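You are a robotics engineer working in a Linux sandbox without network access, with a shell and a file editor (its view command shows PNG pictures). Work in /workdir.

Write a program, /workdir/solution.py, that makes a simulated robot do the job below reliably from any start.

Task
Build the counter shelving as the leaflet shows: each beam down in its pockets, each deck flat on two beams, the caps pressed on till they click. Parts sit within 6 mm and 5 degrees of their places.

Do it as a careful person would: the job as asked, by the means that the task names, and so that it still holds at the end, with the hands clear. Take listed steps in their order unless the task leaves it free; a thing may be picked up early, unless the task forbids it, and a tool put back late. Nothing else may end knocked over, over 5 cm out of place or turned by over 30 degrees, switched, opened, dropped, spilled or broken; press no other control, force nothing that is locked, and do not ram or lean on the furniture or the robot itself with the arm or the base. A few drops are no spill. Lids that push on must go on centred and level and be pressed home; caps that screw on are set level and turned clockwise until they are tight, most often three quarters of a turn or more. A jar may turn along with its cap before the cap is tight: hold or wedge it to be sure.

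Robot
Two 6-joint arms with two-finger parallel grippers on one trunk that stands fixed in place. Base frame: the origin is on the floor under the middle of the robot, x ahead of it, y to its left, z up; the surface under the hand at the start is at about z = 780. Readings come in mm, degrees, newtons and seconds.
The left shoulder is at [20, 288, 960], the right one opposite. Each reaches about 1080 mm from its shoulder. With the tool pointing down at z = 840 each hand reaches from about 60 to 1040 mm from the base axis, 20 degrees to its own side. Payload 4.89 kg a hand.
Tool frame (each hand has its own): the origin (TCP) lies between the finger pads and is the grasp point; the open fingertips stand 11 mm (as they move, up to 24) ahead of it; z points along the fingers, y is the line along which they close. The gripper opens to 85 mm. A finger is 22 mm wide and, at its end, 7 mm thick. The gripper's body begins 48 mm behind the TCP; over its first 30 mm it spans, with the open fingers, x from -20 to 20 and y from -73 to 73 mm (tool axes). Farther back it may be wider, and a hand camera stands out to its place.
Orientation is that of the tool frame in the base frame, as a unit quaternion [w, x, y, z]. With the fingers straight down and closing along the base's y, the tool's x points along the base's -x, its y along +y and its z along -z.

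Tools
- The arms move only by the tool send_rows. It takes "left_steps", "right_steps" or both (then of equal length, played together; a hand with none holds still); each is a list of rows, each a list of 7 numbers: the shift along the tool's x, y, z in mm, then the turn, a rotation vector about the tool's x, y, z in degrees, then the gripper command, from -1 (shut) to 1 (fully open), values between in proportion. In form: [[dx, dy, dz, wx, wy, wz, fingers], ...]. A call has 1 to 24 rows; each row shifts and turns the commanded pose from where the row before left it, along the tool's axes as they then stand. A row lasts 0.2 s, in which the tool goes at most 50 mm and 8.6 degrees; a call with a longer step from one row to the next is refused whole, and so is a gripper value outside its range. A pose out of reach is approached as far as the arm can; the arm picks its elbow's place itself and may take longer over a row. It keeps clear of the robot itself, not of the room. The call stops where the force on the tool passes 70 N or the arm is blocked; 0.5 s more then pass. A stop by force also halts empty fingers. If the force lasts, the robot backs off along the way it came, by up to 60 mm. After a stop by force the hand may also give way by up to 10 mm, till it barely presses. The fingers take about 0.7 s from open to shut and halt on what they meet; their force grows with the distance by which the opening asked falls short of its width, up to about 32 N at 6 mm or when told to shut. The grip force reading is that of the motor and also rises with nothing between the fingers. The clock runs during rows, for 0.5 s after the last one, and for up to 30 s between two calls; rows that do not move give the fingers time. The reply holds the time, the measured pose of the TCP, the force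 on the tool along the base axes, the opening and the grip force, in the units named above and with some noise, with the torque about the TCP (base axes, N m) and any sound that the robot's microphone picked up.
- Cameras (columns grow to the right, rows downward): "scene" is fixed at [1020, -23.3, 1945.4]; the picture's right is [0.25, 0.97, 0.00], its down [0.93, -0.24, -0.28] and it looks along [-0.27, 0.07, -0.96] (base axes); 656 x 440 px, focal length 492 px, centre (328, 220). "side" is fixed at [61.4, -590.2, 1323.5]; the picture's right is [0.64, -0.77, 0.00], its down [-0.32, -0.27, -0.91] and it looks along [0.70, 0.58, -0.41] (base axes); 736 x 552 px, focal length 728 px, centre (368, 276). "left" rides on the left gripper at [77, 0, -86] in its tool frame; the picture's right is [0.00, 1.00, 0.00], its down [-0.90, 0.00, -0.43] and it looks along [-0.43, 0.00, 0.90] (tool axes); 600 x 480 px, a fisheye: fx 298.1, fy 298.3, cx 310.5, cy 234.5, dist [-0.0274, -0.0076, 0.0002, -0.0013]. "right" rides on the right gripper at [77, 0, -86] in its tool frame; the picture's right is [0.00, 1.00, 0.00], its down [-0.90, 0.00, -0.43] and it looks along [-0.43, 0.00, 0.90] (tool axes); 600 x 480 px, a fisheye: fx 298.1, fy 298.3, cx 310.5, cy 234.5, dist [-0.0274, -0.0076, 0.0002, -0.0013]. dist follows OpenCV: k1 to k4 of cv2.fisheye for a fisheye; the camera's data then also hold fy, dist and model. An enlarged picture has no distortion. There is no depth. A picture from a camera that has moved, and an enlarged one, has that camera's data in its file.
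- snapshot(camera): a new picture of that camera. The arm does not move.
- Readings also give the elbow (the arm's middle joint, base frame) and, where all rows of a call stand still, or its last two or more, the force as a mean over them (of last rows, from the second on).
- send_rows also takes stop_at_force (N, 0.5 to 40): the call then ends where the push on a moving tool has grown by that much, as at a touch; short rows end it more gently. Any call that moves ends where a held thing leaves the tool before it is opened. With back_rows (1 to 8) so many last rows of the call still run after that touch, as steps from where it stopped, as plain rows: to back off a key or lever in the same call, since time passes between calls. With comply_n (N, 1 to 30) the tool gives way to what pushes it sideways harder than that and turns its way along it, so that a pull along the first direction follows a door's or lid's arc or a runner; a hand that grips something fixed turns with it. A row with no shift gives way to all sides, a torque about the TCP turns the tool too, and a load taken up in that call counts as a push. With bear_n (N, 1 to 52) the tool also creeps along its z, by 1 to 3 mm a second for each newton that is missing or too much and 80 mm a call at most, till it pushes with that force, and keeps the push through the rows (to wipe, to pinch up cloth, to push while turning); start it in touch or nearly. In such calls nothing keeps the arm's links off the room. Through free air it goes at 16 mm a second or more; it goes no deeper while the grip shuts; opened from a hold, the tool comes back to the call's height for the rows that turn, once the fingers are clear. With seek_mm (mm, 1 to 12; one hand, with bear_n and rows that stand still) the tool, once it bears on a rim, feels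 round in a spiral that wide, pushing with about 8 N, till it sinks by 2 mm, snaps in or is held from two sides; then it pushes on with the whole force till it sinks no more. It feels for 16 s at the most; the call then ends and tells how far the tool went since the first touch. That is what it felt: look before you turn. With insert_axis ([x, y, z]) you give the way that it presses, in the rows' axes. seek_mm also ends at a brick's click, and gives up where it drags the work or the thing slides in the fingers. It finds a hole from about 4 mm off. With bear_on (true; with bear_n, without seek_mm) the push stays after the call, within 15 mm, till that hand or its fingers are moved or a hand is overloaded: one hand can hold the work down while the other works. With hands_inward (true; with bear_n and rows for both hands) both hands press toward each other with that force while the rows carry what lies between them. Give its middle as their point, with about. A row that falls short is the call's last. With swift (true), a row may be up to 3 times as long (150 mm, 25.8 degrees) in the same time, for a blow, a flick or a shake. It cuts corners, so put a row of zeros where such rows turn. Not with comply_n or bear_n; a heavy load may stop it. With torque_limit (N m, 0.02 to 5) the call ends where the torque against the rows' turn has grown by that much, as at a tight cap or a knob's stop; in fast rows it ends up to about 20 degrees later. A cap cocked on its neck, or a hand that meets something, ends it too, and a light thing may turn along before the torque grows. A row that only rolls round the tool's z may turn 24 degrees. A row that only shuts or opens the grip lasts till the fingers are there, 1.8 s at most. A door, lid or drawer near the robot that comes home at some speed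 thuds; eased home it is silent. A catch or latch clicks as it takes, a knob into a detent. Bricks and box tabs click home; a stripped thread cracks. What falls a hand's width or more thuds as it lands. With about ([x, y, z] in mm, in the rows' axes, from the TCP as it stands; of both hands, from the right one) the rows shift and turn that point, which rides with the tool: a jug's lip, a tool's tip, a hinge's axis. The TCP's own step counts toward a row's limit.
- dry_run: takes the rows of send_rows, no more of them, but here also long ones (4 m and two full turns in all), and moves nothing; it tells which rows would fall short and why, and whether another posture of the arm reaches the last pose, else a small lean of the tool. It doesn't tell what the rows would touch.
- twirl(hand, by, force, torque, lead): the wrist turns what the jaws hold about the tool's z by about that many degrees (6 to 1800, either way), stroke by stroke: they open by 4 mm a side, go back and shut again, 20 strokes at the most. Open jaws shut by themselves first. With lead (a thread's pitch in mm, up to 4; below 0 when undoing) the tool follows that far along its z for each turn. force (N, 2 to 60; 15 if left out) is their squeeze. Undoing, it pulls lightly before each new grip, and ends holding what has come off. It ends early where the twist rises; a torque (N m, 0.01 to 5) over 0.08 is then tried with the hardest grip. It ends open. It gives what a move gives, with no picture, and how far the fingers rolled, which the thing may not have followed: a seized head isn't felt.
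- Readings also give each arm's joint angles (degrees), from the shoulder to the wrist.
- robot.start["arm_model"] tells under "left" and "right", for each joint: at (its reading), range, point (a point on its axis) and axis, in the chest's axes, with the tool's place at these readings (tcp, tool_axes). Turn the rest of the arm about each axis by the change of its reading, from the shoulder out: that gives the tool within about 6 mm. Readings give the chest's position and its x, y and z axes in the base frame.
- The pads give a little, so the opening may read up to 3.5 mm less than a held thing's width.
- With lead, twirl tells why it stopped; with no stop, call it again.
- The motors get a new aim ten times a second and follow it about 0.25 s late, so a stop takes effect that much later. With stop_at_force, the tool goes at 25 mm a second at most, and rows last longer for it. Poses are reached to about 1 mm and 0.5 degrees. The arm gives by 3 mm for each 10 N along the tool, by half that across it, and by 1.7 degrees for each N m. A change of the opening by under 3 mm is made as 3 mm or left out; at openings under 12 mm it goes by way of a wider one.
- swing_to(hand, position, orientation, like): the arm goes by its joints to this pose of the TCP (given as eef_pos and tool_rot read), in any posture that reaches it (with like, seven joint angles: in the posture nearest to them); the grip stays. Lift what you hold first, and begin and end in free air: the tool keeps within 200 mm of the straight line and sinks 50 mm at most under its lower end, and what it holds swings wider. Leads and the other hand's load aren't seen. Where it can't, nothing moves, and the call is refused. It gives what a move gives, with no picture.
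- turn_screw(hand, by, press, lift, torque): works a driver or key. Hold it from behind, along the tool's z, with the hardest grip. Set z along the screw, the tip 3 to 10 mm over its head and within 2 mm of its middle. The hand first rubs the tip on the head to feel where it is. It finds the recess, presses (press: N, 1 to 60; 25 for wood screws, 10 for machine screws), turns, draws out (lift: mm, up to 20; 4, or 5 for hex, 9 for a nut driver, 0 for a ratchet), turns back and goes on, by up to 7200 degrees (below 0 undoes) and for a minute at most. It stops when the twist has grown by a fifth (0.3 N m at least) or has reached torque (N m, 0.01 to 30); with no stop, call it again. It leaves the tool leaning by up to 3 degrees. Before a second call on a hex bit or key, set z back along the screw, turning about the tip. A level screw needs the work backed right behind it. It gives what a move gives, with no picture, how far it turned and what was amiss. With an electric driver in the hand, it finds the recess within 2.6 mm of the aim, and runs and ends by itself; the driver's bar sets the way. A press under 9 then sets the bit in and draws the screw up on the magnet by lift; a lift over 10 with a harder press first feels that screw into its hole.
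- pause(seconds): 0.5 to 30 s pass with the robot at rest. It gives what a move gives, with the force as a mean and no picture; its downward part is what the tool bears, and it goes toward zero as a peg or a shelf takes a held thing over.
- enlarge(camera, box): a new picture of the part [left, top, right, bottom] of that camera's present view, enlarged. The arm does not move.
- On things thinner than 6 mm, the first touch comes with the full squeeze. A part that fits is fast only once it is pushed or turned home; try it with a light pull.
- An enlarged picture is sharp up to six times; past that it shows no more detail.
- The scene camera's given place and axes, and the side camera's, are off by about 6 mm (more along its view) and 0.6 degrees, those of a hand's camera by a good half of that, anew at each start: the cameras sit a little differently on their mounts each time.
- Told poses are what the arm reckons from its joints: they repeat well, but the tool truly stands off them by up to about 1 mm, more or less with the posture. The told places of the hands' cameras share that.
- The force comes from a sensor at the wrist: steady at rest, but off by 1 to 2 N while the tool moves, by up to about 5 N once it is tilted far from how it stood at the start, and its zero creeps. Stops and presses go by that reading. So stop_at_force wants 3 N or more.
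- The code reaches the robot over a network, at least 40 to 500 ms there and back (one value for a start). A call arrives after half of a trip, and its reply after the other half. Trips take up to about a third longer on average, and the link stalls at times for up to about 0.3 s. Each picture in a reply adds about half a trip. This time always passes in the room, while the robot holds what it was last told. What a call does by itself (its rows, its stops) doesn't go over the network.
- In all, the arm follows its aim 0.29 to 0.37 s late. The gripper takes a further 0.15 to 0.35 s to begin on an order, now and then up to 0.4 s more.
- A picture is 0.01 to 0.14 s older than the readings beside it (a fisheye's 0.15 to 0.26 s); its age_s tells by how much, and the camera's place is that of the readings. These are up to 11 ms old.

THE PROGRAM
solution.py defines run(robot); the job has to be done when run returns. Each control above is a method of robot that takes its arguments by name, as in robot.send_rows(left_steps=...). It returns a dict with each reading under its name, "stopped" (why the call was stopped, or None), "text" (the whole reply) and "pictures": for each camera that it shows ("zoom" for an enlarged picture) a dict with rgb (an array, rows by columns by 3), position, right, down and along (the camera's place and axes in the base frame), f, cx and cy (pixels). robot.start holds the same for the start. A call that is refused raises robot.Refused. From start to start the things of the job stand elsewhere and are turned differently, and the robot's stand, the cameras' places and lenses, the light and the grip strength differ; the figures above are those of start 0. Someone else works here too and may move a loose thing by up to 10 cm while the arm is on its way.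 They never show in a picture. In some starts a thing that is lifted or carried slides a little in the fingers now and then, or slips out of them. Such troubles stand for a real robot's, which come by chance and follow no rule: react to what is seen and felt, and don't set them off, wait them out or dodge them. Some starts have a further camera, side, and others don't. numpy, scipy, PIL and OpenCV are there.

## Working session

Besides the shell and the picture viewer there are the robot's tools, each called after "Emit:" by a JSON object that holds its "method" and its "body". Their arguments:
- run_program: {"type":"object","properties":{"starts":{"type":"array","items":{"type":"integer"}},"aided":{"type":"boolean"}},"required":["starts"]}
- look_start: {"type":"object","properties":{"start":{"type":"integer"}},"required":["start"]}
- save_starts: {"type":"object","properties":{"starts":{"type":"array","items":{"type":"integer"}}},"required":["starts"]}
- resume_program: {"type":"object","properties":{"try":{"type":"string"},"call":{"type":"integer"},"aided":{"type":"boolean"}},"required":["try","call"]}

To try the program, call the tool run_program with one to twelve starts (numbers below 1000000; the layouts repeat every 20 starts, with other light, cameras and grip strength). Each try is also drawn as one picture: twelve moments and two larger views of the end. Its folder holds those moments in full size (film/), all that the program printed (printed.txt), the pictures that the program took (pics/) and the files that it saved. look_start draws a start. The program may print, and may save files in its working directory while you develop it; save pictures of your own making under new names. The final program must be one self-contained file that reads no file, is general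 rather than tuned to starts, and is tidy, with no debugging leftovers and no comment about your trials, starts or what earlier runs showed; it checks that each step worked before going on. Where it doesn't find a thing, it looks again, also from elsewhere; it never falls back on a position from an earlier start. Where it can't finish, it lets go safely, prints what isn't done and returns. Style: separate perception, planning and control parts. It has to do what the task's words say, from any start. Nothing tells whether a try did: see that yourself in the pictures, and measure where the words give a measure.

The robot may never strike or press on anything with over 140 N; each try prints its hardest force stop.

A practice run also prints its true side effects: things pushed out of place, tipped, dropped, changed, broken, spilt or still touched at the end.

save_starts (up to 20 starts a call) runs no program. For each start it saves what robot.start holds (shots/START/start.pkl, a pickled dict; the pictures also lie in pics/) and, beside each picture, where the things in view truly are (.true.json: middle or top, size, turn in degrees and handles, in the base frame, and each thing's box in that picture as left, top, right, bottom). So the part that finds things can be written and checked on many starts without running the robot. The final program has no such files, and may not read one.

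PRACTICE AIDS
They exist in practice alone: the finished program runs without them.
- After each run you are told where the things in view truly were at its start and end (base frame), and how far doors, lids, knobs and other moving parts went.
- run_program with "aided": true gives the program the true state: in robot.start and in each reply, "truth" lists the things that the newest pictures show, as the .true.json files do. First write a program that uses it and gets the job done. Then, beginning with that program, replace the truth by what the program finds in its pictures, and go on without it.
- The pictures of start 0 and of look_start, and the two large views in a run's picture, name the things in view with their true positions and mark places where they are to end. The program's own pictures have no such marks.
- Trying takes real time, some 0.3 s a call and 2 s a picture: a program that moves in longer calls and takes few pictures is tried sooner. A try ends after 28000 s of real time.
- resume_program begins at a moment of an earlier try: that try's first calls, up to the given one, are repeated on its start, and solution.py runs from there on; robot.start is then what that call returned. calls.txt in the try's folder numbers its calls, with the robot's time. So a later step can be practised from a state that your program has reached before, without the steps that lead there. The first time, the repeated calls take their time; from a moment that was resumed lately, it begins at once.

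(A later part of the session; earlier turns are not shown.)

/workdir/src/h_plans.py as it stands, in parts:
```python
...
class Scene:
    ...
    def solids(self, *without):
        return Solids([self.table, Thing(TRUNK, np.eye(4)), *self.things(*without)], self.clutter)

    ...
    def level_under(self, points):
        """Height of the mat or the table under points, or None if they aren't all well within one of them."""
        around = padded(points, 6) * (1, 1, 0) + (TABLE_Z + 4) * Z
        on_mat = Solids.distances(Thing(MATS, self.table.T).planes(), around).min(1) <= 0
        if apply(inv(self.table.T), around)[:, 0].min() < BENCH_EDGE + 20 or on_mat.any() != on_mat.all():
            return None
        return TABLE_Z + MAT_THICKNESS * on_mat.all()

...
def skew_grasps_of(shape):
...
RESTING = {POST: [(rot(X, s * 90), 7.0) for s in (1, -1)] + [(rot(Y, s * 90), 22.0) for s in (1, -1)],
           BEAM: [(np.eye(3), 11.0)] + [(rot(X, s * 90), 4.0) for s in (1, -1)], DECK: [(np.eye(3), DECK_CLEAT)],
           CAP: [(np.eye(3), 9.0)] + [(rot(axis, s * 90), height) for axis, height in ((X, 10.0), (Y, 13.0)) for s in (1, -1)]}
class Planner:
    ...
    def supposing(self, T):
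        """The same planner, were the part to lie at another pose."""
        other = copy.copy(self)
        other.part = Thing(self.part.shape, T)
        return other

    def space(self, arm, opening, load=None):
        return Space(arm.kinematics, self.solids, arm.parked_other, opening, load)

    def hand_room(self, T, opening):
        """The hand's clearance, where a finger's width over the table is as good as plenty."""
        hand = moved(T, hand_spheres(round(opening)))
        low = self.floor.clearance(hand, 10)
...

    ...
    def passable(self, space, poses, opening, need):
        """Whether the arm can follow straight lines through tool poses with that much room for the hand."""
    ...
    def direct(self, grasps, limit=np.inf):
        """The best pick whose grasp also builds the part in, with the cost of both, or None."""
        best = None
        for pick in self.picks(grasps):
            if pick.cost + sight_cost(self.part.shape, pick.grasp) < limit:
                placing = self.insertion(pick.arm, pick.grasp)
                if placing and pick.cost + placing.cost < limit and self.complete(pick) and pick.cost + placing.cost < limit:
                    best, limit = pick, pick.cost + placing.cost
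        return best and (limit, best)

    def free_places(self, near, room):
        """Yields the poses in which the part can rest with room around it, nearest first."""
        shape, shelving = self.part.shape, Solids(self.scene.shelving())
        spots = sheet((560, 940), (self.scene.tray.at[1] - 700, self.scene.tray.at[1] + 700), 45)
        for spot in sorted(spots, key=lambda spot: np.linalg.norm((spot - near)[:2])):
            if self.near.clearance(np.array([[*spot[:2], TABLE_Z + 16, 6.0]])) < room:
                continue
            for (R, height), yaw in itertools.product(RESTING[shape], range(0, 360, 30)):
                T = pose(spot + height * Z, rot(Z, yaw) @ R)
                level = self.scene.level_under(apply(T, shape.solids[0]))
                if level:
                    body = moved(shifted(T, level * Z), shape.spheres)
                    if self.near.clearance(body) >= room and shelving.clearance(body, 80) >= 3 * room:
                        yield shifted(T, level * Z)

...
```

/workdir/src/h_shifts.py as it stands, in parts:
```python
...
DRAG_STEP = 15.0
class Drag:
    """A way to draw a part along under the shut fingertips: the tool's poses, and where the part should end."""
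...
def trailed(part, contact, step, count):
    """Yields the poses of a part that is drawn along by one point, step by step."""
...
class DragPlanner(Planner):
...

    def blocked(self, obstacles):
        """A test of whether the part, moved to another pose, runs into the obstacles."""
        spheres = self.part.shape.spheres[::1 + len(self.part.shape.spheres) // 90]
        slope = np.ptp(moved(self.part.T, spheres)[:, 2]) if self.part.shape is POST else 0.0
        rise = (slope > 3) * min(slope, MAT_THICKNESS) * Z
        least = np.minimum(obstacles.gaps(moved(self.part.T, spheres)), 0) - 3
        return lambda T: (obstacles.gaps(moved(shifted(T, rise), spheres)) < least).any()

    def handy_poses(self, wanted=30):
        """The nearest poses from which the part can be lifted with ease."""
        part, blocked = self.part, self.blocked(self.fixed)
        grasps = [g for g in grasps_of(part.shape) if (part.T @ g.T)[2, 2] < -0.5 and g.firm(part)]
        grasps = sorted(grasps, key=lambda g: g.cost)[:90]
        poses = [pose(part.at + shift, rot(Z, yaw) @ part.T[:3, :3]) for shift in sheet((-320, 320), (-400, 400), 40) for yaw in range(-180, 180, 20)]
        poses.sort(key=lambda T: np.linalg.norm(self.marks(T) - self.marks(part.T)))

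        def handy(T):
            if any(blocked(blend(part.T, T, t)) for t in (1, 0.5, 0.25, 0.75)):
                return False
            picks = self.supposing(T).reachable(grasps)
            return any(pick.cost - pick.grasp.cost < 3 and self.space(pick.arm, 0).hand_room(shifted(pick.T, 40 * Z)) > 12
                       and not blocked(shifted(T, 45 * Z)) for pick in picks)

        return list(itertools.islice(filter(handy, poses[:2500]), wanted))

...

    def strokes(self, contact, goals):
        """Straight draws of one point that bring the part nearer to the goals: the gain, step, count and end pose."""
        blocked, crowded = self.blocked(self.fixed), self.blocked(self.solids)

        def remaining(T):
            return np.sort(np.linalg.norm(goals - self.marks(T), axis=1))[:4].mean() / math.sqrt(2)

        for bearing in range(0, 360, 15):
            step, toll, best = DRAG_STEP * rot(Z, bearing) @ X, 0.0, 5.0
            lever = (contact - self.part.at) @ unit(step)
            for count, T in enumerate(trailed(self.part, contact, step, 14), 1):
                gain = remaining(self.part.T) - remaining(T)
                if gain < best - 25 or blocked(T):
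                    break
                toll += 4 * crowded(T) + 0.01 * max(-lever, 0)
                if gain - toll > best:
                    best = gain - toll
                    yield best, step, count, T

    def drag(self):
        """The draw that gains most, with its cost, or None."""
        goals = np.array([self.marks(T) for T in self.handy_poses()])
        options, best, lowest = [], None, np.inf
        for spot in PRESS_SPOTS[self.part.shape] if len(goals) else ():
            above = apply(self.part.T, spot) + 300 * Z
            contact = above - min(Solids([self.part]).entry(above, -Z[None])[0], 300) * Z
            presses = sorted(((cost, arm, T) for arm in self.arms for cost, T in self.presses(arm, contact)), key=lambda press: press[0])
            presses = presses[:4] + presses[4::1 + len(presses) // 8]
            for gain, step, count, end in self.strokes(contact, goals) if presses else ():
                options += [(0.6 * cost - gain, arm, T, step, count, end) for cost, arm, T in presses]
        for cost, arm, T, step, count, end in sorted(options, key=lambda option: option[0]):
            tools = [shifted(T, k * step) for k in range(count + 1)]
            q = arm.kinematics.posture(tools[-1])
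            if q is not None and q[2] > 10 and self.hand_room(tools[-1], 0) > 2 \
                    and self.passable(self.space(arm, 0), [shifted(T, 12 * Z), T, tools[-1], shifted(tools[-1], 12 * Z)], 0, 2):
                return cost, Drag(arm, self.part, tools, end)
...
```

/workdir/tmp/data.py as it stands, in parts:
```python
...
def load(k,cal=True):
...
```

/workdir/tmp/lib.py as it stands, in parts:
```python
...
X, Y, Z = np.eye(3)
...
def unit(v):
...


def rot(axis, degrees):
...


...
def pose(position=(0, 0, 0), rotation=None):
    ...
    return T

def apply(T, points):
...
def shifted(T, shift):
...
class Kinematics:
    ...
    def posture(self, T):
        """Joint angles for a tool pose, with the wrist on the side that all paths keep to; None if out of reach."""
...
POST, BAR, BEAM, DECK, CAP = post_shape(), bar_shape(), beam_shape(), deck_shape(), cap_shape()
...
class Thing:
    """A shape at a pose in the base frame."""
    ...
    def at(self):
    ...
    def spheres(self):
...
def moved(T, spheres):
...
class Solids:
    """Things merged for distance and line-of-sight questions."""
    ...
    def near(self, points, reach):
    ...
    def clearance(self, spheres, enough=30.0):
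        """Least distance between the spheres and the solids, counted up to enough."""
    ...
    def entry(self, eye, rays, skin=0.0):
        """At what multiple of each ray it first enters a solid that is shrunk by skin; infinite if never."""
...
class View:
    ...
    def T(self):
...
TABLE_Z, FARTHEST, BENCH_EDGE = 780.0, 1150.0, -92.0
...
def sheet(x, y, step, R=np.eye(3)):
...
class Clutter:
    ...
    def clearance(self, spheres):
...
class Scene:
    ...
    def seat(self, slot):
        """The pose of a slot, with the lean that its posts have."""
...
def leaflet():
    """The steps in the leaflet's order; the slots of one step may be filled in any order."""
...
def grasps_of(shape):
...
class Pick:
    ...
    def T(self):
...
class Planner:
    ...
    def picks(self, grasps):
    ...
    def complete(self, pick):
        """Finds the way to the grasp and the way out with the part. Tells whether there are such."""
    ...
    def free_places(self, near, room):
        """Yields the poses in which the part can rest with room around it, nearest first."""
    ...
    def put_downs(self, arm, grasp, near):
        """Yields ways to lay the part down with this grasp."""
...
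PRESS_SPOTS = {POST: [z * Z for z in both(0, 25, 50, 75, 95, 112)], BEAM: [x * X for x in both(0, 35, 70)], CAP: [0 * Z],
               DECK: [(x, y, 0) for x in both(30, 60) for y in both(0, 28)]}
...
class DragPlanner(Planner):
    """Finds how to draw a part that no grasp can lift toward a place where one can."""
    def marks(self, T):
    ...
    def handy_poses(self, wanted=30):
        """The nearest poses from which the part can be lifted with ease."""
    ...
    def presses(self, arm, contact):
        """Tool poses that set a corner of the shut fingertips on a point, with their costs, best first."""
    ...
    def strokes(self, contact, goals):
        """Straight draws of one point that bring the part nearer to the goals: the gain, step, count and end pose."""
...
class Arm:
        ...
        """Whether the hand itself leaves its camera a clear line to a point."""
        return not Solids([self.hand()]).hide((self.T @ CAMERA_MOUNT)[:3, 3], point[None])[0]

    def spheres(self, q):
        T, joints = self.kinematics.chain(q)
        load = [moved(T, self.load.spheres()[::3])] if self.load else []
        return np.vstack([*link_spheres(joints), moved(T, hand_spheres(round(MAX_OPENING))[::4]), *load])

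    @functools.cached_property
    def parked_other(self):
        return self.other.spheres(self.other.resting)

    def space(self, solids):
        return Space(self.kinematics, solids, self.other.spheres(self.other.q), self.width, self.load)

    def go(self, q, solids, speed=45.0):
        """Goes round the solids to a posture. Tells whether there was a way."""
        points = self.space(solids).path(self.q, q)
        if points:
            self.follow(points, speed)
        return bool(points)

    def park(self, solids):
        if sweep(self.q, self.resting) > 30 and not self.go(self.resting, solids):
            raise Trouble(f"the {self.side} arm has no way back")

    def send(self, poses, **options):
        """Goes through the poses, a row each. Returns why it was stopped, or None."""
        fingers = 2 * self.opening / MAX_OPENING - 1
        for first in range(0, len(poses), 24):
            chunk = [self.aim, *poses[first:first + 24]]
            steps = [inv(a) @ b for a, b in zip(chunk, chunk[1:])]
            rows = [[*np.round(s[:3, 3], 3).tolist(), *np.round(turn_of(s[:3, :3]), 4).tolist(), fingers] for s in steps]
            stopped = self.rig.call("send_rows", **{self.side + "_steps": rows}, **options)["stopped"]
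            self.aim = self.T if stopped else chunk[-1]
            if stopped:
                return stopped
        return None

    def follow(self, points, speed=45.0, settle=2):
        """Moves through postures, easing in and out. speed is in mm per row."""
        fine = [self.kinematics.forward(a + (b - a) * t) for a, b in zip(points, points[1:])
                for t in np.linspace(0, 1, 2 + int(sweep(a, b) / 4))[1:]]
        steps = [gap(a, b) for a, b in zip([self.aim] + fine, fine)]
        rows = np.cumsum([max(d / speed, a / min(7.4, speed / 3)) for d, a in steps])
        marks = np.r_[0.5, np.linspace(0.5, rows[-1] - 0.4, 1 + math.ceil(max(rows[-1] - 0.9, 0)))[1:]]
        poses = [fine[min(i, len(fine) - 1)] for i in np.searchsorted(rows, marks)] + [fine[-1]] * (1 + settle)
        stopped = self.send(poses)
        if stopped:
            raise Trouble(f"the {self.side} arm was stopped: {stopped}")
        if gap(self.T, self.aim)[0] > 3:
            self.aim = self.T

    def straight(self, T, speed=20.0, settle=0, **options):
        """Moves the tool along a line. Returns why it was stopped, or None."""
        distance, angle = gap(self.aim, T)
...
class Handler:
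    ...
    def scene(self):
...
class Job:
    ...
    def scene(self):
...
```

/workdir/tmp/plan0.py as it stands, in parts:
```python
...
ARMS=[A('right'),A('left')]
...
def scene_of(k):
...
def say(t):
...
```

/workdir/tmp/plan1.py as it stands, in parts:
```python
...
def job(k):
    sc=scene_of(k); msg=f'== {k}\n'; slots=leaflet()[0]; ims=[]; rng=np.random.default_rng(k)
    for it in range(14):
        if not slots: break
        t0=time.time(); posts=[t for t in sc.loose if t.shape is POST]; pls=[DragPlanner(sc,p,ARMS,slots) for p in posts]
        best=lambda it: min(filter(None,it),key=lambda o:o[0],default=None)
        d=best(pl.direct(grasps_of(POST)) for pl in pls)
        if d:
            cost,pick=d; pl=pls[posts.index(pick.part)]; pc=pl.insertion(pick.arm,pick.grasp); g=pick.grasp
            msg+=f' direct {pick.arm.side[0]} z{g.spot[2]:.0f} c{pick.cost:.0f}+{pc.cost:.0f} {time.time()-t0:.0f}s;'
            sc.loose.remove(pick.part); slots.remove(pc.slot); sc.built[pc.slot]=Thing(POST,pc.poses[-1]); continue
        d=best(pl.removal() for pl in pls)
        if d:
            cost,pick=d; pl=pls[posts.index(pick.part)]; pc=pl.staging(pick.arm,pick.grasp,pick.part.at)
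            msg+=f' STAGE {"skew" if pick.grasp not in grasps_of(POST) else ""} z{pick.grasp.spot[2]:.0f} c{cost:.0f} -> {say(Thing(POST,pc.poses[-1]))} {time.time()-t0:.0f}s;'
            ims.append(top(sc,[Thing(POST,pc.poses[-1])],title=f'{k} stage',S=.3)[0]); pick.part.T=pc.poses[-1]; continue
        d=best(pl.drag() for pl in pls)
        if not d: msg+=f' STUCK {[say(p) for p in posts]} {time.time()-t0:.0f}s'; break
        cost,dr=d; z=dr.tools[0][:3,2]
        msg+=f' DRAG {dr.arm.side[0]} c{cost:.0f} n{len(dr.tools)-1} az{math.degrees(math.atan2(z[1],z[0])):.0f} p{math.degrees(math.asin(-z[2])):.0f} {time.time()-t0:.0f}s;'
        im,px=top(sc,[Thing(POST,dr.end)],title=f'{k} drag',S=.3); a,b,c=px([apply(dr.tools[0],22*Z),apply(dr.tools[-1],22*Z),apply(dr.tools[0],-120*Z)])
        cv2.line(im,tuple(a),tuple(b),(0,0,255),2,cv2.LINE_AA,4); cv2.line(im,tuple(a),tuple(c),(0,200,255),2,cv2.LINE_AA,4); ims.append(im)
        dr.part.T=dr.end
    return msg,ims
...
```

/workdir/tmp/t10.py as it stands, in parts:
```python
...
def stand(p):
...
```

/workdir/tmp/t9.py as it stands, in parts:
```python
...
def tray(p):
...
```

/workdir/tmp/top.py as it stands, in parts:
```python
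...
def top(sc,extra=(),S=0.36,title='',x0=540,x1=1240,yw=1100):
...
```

View /workdir/tmp/m1.png

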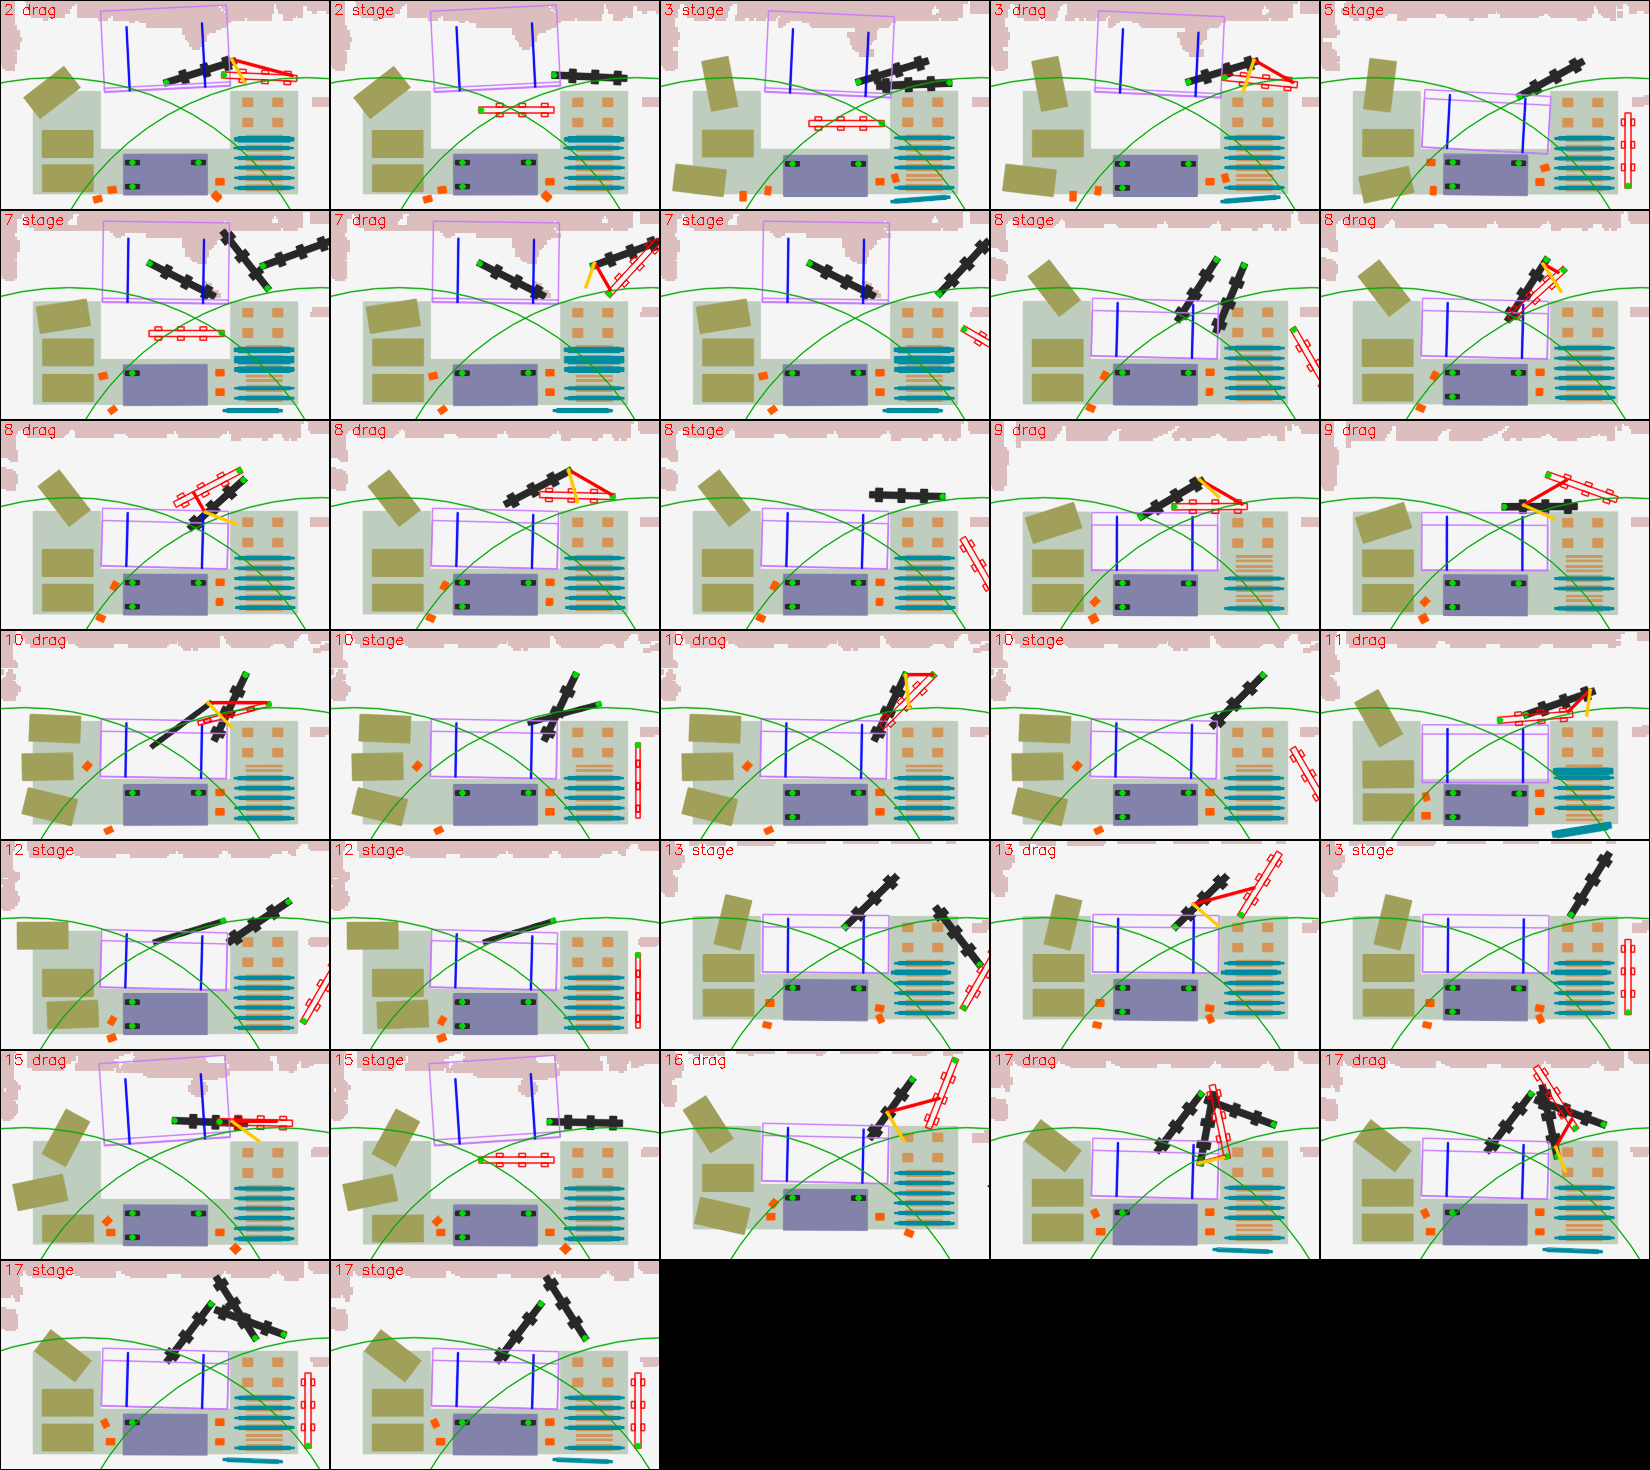

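```bash
cd /workdir/tmp; export OMP_NUM_THREADS=1; cat > t22.py <<'E'
from top import *
sc=scene_of(16); p=min([t for t in sc.loose if t.shape is POST],key=lambda t:t.at[1]); print(say(p),p.score,sc.tray.at)
_,truth=pickle.load(open('cal/c16.pkl','rb'))
print([(x['name'][-12:],x['centre'],x['yaw']) for x in truth if x['centre'][1]<-380][:8])
pl=DragPlanner(sc,p,ARMS,leaflet()[0]); pk=pl.picks(grasps_of(POST)); print(len(pk),[(round(x.cost),pl.complete(x),x.back) for x in pk[:4]], sc.clutter.clearance(p.spheres()))
sc=scene_of(17); p=max([t for t in sc.loose if t.shape is POST],key=lambda t:t.at[1]); sc.loose=[t for t in sc.loose if t.shape is not POST]+[p]
pl=DragPlanner(sc,p,ARMS,leaflet()[0]); H=pl.handy_poses(); print(len(H),[say(Thing(POST,T)) for T in H[:3]])
goals=np.array([pl.marks(T) for T in H])
for spot in PRESS_SPOTS[POST]:
    c=apply(p.T,spot)+7*Z; pr=pl.presses(ARMS[0],c); print(spot,c.round(),len(pr),[round(x[0]) for x in pr[:3]],max([(round(g),s.round(),n) for g,s,n,T in pl.strokes(c,goals)],key=lambda x:x[0],default=None) if pr and len(H) else '')
print(vec(sc.stand.T))
E
python3 t22.py; python3 t20.py 2>&1 | grep -A2 '^17'
```

```text
[ 868 -590  794] az-46 el0 roll1 0.7475239919757023 [708.04  49.6  788.04]
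[('helving post', [755.0, -410.0, 802.0], -179.0), ('helving post', [867.0, -590.0, 796.0], 44.0)]
41 [(2, False, None), (2, True, array([-24.83,  24.81,  60.56])), (2, True, array([-24.83,  24.81,  60.56])), (3, True, array([-32.96,  33.4 ,  51.94]))] -3.0
30 ['[1001  109  789] az103 el1 roll1', '[1001  149  789] az103 el1 roll1', '[1001  189  789] az103 el1 roll1']
[  -0.   -0. -112.] [1090.    1.  794.] 0 [] 
[ -0.  -0. -95.] [1077.   11.  794.] 0 [] 
[ -0.  -0. -75.] [1061.   23.  794.] 0 [] 
[ -0.  -0. -50.] [1041.   38.  795.] 0 [] 
[ -0.  -0. -25.] [1021.   54.  795.] 0 [] 
[0. 0. 0.] [1001.   69.  796.] 2 [7, 16] (96, array([ 4., 14.,  0.]), 12)
[ 0.  0. 25.] [981.  84. 796.] 0 [] 
[ 0.  0. 50.] [962.  99. 796.] 0 [] 
[ 0.  0. 75.] [942. 114. 797.] 0 [] 
[ 0.  0. 95.] [926. 127. 797.] 0 [] 
[  0.   0. 112.] [912. 137. 797.] 0 [] 
[749.98 152.65 784.83   0.11   0.27  -1.59]
```

```bash
cd /workdir/tmp; export OMP_NUM_THREADS=1; cat > t22.py <<'E'
from top import *
sc=scene_of(16); p=min([t for t in sc.loose if t.shape is POST],key=lambda t:t.at[1])
sc.loose=[t for t in sc.loose if t.shape is not POST]+[p]; S=leaflet()[0]
for s in S[:2]+S[3:]: sc.built[s]=Thing(POST,sc.seat(s))
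pl=DragPlanner(sc,p,ARMS,S[2:3]); pk=pl.picks(grasps_of(POST))
for x in pk[:10]: print(round(x.cost),x.arm.side,x.grasp.spot,x.T[:3,2],pl.complete(x),sum(1 for _ in itertools.islice(pl.put_downs(x.arm,x.grasp,p.at),20)))
print(len(list(pl.free_places(p.at,24))), {tuple(T[:2,3]) for T in pl.free_places(p.at,24)},{tuple(T[:2,3]) for T in pl.free_places(p.at,8)})
im=top(sc,S=0.6,yw=1600)[0]; cv2.imwrite('m1.png',im)
E
python3 t22.py
```

```text
2 right [ -0.  -0. -10.] [ 0.19 -0.18 -0.97] False 0
2 right [ -0.  -0. -10.] [ 0.35 -0.35 -0.87] True 0
2 right [ -0.  -0. -10.] [ 0.35 -0.35 -0.87] True 0
3 right [ -0.  -0. -10.] [ 0.47 -0.48 -0.74] True 0
3 right [ -0.  -0. -10.] [ 0.47 -0.48 -0.74] True 0
3 right [ -0.  -0. -10.] [ 0.57 -0.58 -0.59] True 0
3 right [ -0.  -0. -10.] [ 0.57 -0.58 -0.59] True 0
3 right [ -0.  -0. -19.] [ 0.19 -0.18 -0.97] False 0
4 right [ -0.  -0. -10.] [ 0.01  0.01 -1.  ] False 0
4 right [ -0.  -0. -19.] [ 0.35 -0.35 -0.87] True 0
246 {(np.float64(875.0), np.float64(564.6003899036688)), (np.float64(920.0), np.float64(654.6003899036688)), (np.float64(785.0), np.float64(-605.3996100963312)), (np.float64(785.0), np.float64(-425.39961009633123)), (np.float64(830.0), np.float64(-515.3996100963312)), (np.float64(695.0), np.float64(-560.3996100963312)), (np.float64(830.0), np.float64(519.6003899036688)), (np.float64(785.0), np.float64(609.6003899036688)), (np.float64(875.0), np.float64(609.6003899036688)), (np.float64(785.0), np.float64(-560.3996100963312)), (np.float64(740.0), np.float64(-605.3996100963312)), (np.float64(830.0), np.float64(564.6003899036688)), (np.float64(920.0), np.float64(564.6003899036688)), (np.float64(785.0), np.float64(-515.3996100963312)), (np.float64(650.0), np.float64(-560.3996100963312)), (np.float64(740.0), np.float64(-560.3996100963312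)), (np.float64(830.0), np.float64(609.6003899036688)), (np.float64(785.0), np.float64(519.6003899036688)), (np.float64(920.0), np.float64(609.6003899036688)), (np.float64(785.0), np.float64(-470.39961009633123)), (np.float64(695.0), np.float64(-605.3996100963312)), (np.float64(740.0), np.float64(-515.3996100963312)), (np.float64(785.0), np.float64(564.6003899036688))} {(np.float64(875.0), np.float64(564.6003899036688)), (np.float64(920.0), np.float64(654.6003899036688)), (np.float64(785.0), np.float64(-605.3996100963312)), (np.float64(785.0), np.float64(-425.39961009633123)), (np.float64(830.0), np.float64(-515.3996100963312)), (np.float64(920.0), np.float64(-515.3996100963312)), (np.float64(695.0), np.float64(-560.3996100963312)), (np.float64(740.0), np.float64(-650.3996100963312)), (np.float64(830.0), np.float64(519.6003899036688)), (np.float64(785.0), np.float64(609.6003899036688)), (np.float64(875.0), np.float64(609.6003899036688)), (np.float64(920.0), np.float64(699.6003899036688)), (np.float64(785.0), np.float64(-560.3996100963312)), (np.float64(830.0), np.float64(-470.39961009633123)), (np.float64(875.0), np.float64(-560.3996100963312)), (np.float64(650.0), np.float64(-605.3996100963312)), (np.float64(740.0), np.float64(-605.3996100963312)), (np.float64(830.0), np.float64(564.6003899036688)), (np.float64(875.0), np.float64(654.6003899036688)), (np.float64(920.0), np.float64(564.6003899036688)), (np.float64(785.0), np.float64(-515.3996100963312)), (np.float64(830.0), np.float64(-605.3996100963312)), (np.float64(920.0), np.float64(-425.39961009633123)), (np.float64(695.0), np.float64(-650.3996100963312)), (np.float64(875.0), np.float64(-515.3996100963312)), (np.float64(650.0), np.float64(-560.3996100963312)), (np.float64(740.0), np.float64(-560.3996100963312)), (np.float64(830.0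), np.float64(609.6003899036688)), (np.float64(785.0), np.float64(519.6003899036688)), (np.float64(875.0), np.float64(519.6003899036688)), (np.float64(920.0), np.float64(609.6003899036688)), (np.float64(785.0), np.float64(-470.39961009633123)), (np.float64(830.0), np.float64(-560.3996100963312)), (np.float64(920.0), np.float64(-560.3996100963312)), (np.float64(695.0), np.float64(-605.3996100963312)), (np.float64(740.0), np.float64(-515.3996100963312)), (np.float64(785.0), np.float64(564.6003899036688))}
```

View /workdir/tmp/m1.png

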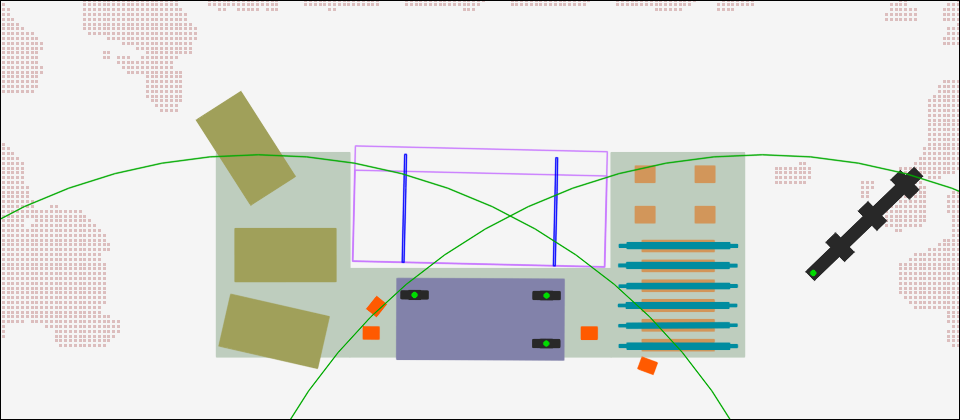

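```bash
cd /workdir; python3 - <<'E'
p='src/h_plans.py'; s=open(p).read()
i=s.index('    def free_places(')
s=s[:i]+'''    @functools.cached_property
    def free_places(self):
        """The poses in which the part can rest elsewhere: first those with much room around, the nearest first."""
        shape, shelving, found = self.part.shape, Solids(self.scene.shelving()), []
        middle = self.scene.tray.at[1]
        for spot in sheet((560, 940), (middle - 700, middle + 700), 45):
            if self.near.clearance(np.array([[*spot[:2], TABLE_Z + 16, 6.0]])) < 8:
                continue
            for (R, height), yaw in itertools.product(RESTING[shape], range(0, 360, 30)):
                T = pose(spot + height * Z, rot(Z, yaw) @ R)
                level = self.scene.level_under(apply(T, shape.solids[0]))
                if level:
                    body = moved(shifted(T, level * Z), shape.spheres[::3])
                    room = min(self.near.clearance(body, 26), shelving.clearance(body, 78) / 3)
                    if room > 9:
                        found.append((np.linalg.norm((spot - self.part.at)[:2]) - 25 * room + 15 * height, shifted(T, level * Z)))
        return [T for _, T in sorted(found, key=lambda place: place[0])]

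    def put_downs(self, arm, grasp, drop=0.0):
        """Yields ways to lay the part down with this grasp."""
        placings = (self.placing(arm, grasp, [shifted(T, 45 * Z), shifted(T, drop * Z)], 0.0) for T in self.free_places)
        return (placing for placing in placings if placing and placing.cost < 15)

    def staging(self, arm, grasp):
        """The put-down after which the part is best taken again to be built in, or None."""
        best, lowest = None, np.inf
        for count, placing in enumerate(itertools.islice(self.put_downs(arm, grasp), 0, 200, 5)):
            plan = self.supposing(placing.poses[-1]).direct(grasps_of(self.part.shape), min(lowest, 70))
            cost = plan[0] if plan else 100 - 20 * placing.poses[-1][2, 2]
            if cost < lowest:
                best, lowest = placing, cost
            if lowest < 25 + 2 * count:
                break
        return best or next(self.put_downs(arm, grasp, 6.0), None)

    def removal(self, grasps):
        """The best pick after which the part can be laid down elsewhere, with its cost, or None."""
        picks = (pick for pick in self.picks(grasps)[:50] if any(self.put_downs(pick.arm, pick.grasp)) and self.complete(pick))
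        return min(((pick.cost, pick) for pick in itertools.islice(picks, 5)), key=lambda option: option[0], default=None)
'''
open(p,'w').write(s)
p='src/h_shifts.py'; s=open(p).read()
s=s.replace('''    def handy_poses(self, wanted=30):
        """The nearest poses from which the part can be lifted with ease."""''','''    def handy_poses(self, side):
        """The nearest poses to its left (1) or right (-1) from which the part can be lifted with ease."""''')
s=s.replace('''        poses = [pose(part.at + shift, rot(Z, yaw) @ part.T[:3, :3]) for shift in sheet((-320, 320), (-400, 400), 40) for yaw in range(-180, 180, 20)]
        poses.sort(key=lambda T: np.linalg.norm(self.marks(T) - self.marks(part.T)))
''','''        poses = [pose(part.at + shift * (1, side, 1), rot(Z, yaw) @ part.T[:3, :3])
                 for shift in sheet((-320, 160), (0, 440), 40) for yaw in range(-120, 121, 20)]
        poses.sort(key=lambda T: self.remaining(part.T, self.goals([T])))
''')
s=s.replace('filter(handy, poses[:2500]), wanted','filter(handy, poses[:1200]), 20')
s=s.replace('''    def blocked(''','''    def goals(self, poses):
        """The marks of poses, and a toll for lying far out."""
        return np.array([self.marks(T) for T in poses]), np.array([0.8 * max(T[0, 3] - 960, 0) for T in poses])

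    def remaining(self, T, goals):
        marks, tolls = goals
        return np.sort(np.linalg.norm(marks - self.marks(T), axis=1) / math.sqrt(2) + tolls)[:4].mean()

    def blocked(''',1)
i=s.index('    def strokes(')
s=s[:i]+'''    def strokes(self, contact, goals):
        """Straight draws of one point that bring the part nearer to the goals: the cost, step, count and end pose."""
        blocked, crowded, start = self.blocked(self.fixed), self.blocked(self.solids), self.remaining(self.part.T, goals)
        for bearing in range(0, 360, 15):
            step, toll, best = DRAG_STEP * rot(Z, bearing) @ X, 0.0, 5.0
            lever = (contact - self.part.at) @ unit(step)
            for count, T in enumerate(trailed(self.part, contact, step, 14), 1):
                gain = start - self.remaining(T, goals)
                if gain < best - 25 or blocked(T):
                    break
                toll += 4 * crowded(T) + 0.01 * max(-lever, 0)
                if gain - toll > best:
                    best = gain - toll
                    yield 0.7 * start - best, step, count, T

    def drag(self):
        """The draw that gains most, with its cost, or None."""
        sides = [self.goals(poses) for poses in map(self.handy_poses, (1, -1)) if poses]
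        options = []
        for spot in PRESS_SPOTS[self.part.shape] if sides else ():
            above = apply(self.part.T, spot) + 300 * Z
            contact = above - min(Solids([self.part]).entry(above, -Z[None])[0], 300) * Z
            presses = sorted(((cost, arm, T) for arm in self.arms for cost, T in self.presses(arm, contact)), key=lambda press: press[0])
            presses = presses[:4] + presses[4::1 + len(presses) // 8]
            for goals in sides if presses else ():
                options += [(0.6 * awkward + cost, arm, T, step, count, end)
                            for cost, step, count, end in self.strokes(contact, goals) for awkward, arm, T in presses]
        for cost, arm, T, step, count, end in sorted(options, key=lambda option: option[0]):
            tools = [shifted(T, k * step) for k in range(count + 1)]
            q = arm.kinematics.posture(tools[-1])
            if q is not None and q[2] > 10 and self.hand_room(tools[-1], 0) > 2 \\
                    and self.passable(self.space(arm, 0), [shifted(T, 12 * Z), T, tools[-1], shifted(tools[-1], 12 * Z)], 0, 2):
                return cost, Drag(arm, self.part, tools, end)
        return None
'''
open(p,'w').write(s)
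p='tmp/plan1.py'; s=open(p).read()
s=s.replace("d=best(pl.removal() for pl in pls)","d=best(pl.removal(grasps_of(POST)) for pl in pls) or best(pl.removal(skew_grasps_of(POST)) for pl in pls)").replace("pick.grasp,pick.part.at)","pick.grasp)")
open(p,'w').write(s)
E
cd tmp; export OMP_NUM_THREADS=1; time python3 plan1.py 0 8 9 13 16 17 | sed -e 's/direct /d/g'
```

```text
== 0
 dr z-10 c8+0 2s; STAGE skew z-10 c34 -> [ 740 -421  787] az-0 el0 roll0 6s; dr z-10 c8+0 0s; STAGE skew z-10 c32 -> [ 740 -421  787] az-0 el0 roll0 2s; dr z-10 c8+0 0s; DRAG r c71 n13 az36 p38 8s; DRAG r c23 n10 az-20 p38 6s; STAGE  z-10 c8 -> [ 740 -421  787] az-0 el0 roll0 2s; dr z-10 c8+0 0s;
== 8
 dr z0 c4+0 2s; dr z56 c11+20 1s; STAGE skew z-19 c34 -> [ 740 -418  787] az-150 el0 roll0 4s; dr z-10 c8+0 1s; DRAG r c100 n4 az33 p38 9s; DRAG r c97 n6 az69 p38 9s; DRAG r c28 n8 az17 p52 10s; STAGE  z-10 c15 -> [ 740 -418  787] az-0 el0 roll0 1s; dr z-10 c8+0 0s;
== 9
 dr z47 c10+0 2s; dl z56 c13+0 1s; dr z-19 c6+0 1s; DRAG r c26 n14 az33 p38 9s; STAGE skew z-19 c34 -> [ 740 -426  787] az-0 el0 roll0 2s; dr z-10 c8+0 0s;
== 13
 dr z-10 c14+0 2s; dl z47 c15+1 1s; STAGE  z-10 c9 -> [ 830 -514  787] az-60 el0 roll0 2s; dr z-28 c10+10 1s; DRAG r c105 n14 az13 p38 8s; DRAG r c51 n13 az32 p38 7s; STAGE skew z-10 c35 -> [ 785 -424  787] az-0 el0 roll0 3s; dr z-10 c8+0 0s;
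== 16
 dr z0 c3+0 2s; dl z47 c25+1 1s; STAGE  z-10 c8 -> [ 830 -515  787] az-120 el0 roll0 4s; dr z-28 c10+10 1s; DRAG r c100 n12 az30 p38 8s; dr z47 c11+1 0s;
== 17
 dr z-19 c46+0 2s; STAGE skew z-10 c33 -> [ 740 -326  787] az-0 el0 roll0 4s; dr z-10 c8+0 0s; DRAG r c53 n10 az38 p52 15s; STAGE  z-10 c9 -> [ 740 -326  787] az-0 el0 roll0 1s; dr z-10 c8+0 0s; DRAG r c96 n10 az57 p38 8s; DRAG r c49 n12 az16 p38 7s; STAGE skew z65 c41 -> [ 785 -416  787] az-120 el0 roll0 2s; dr z-10 c9+0 0s;
real	1m37.695s
user	2m38.656s
sys	0m0.354s
```

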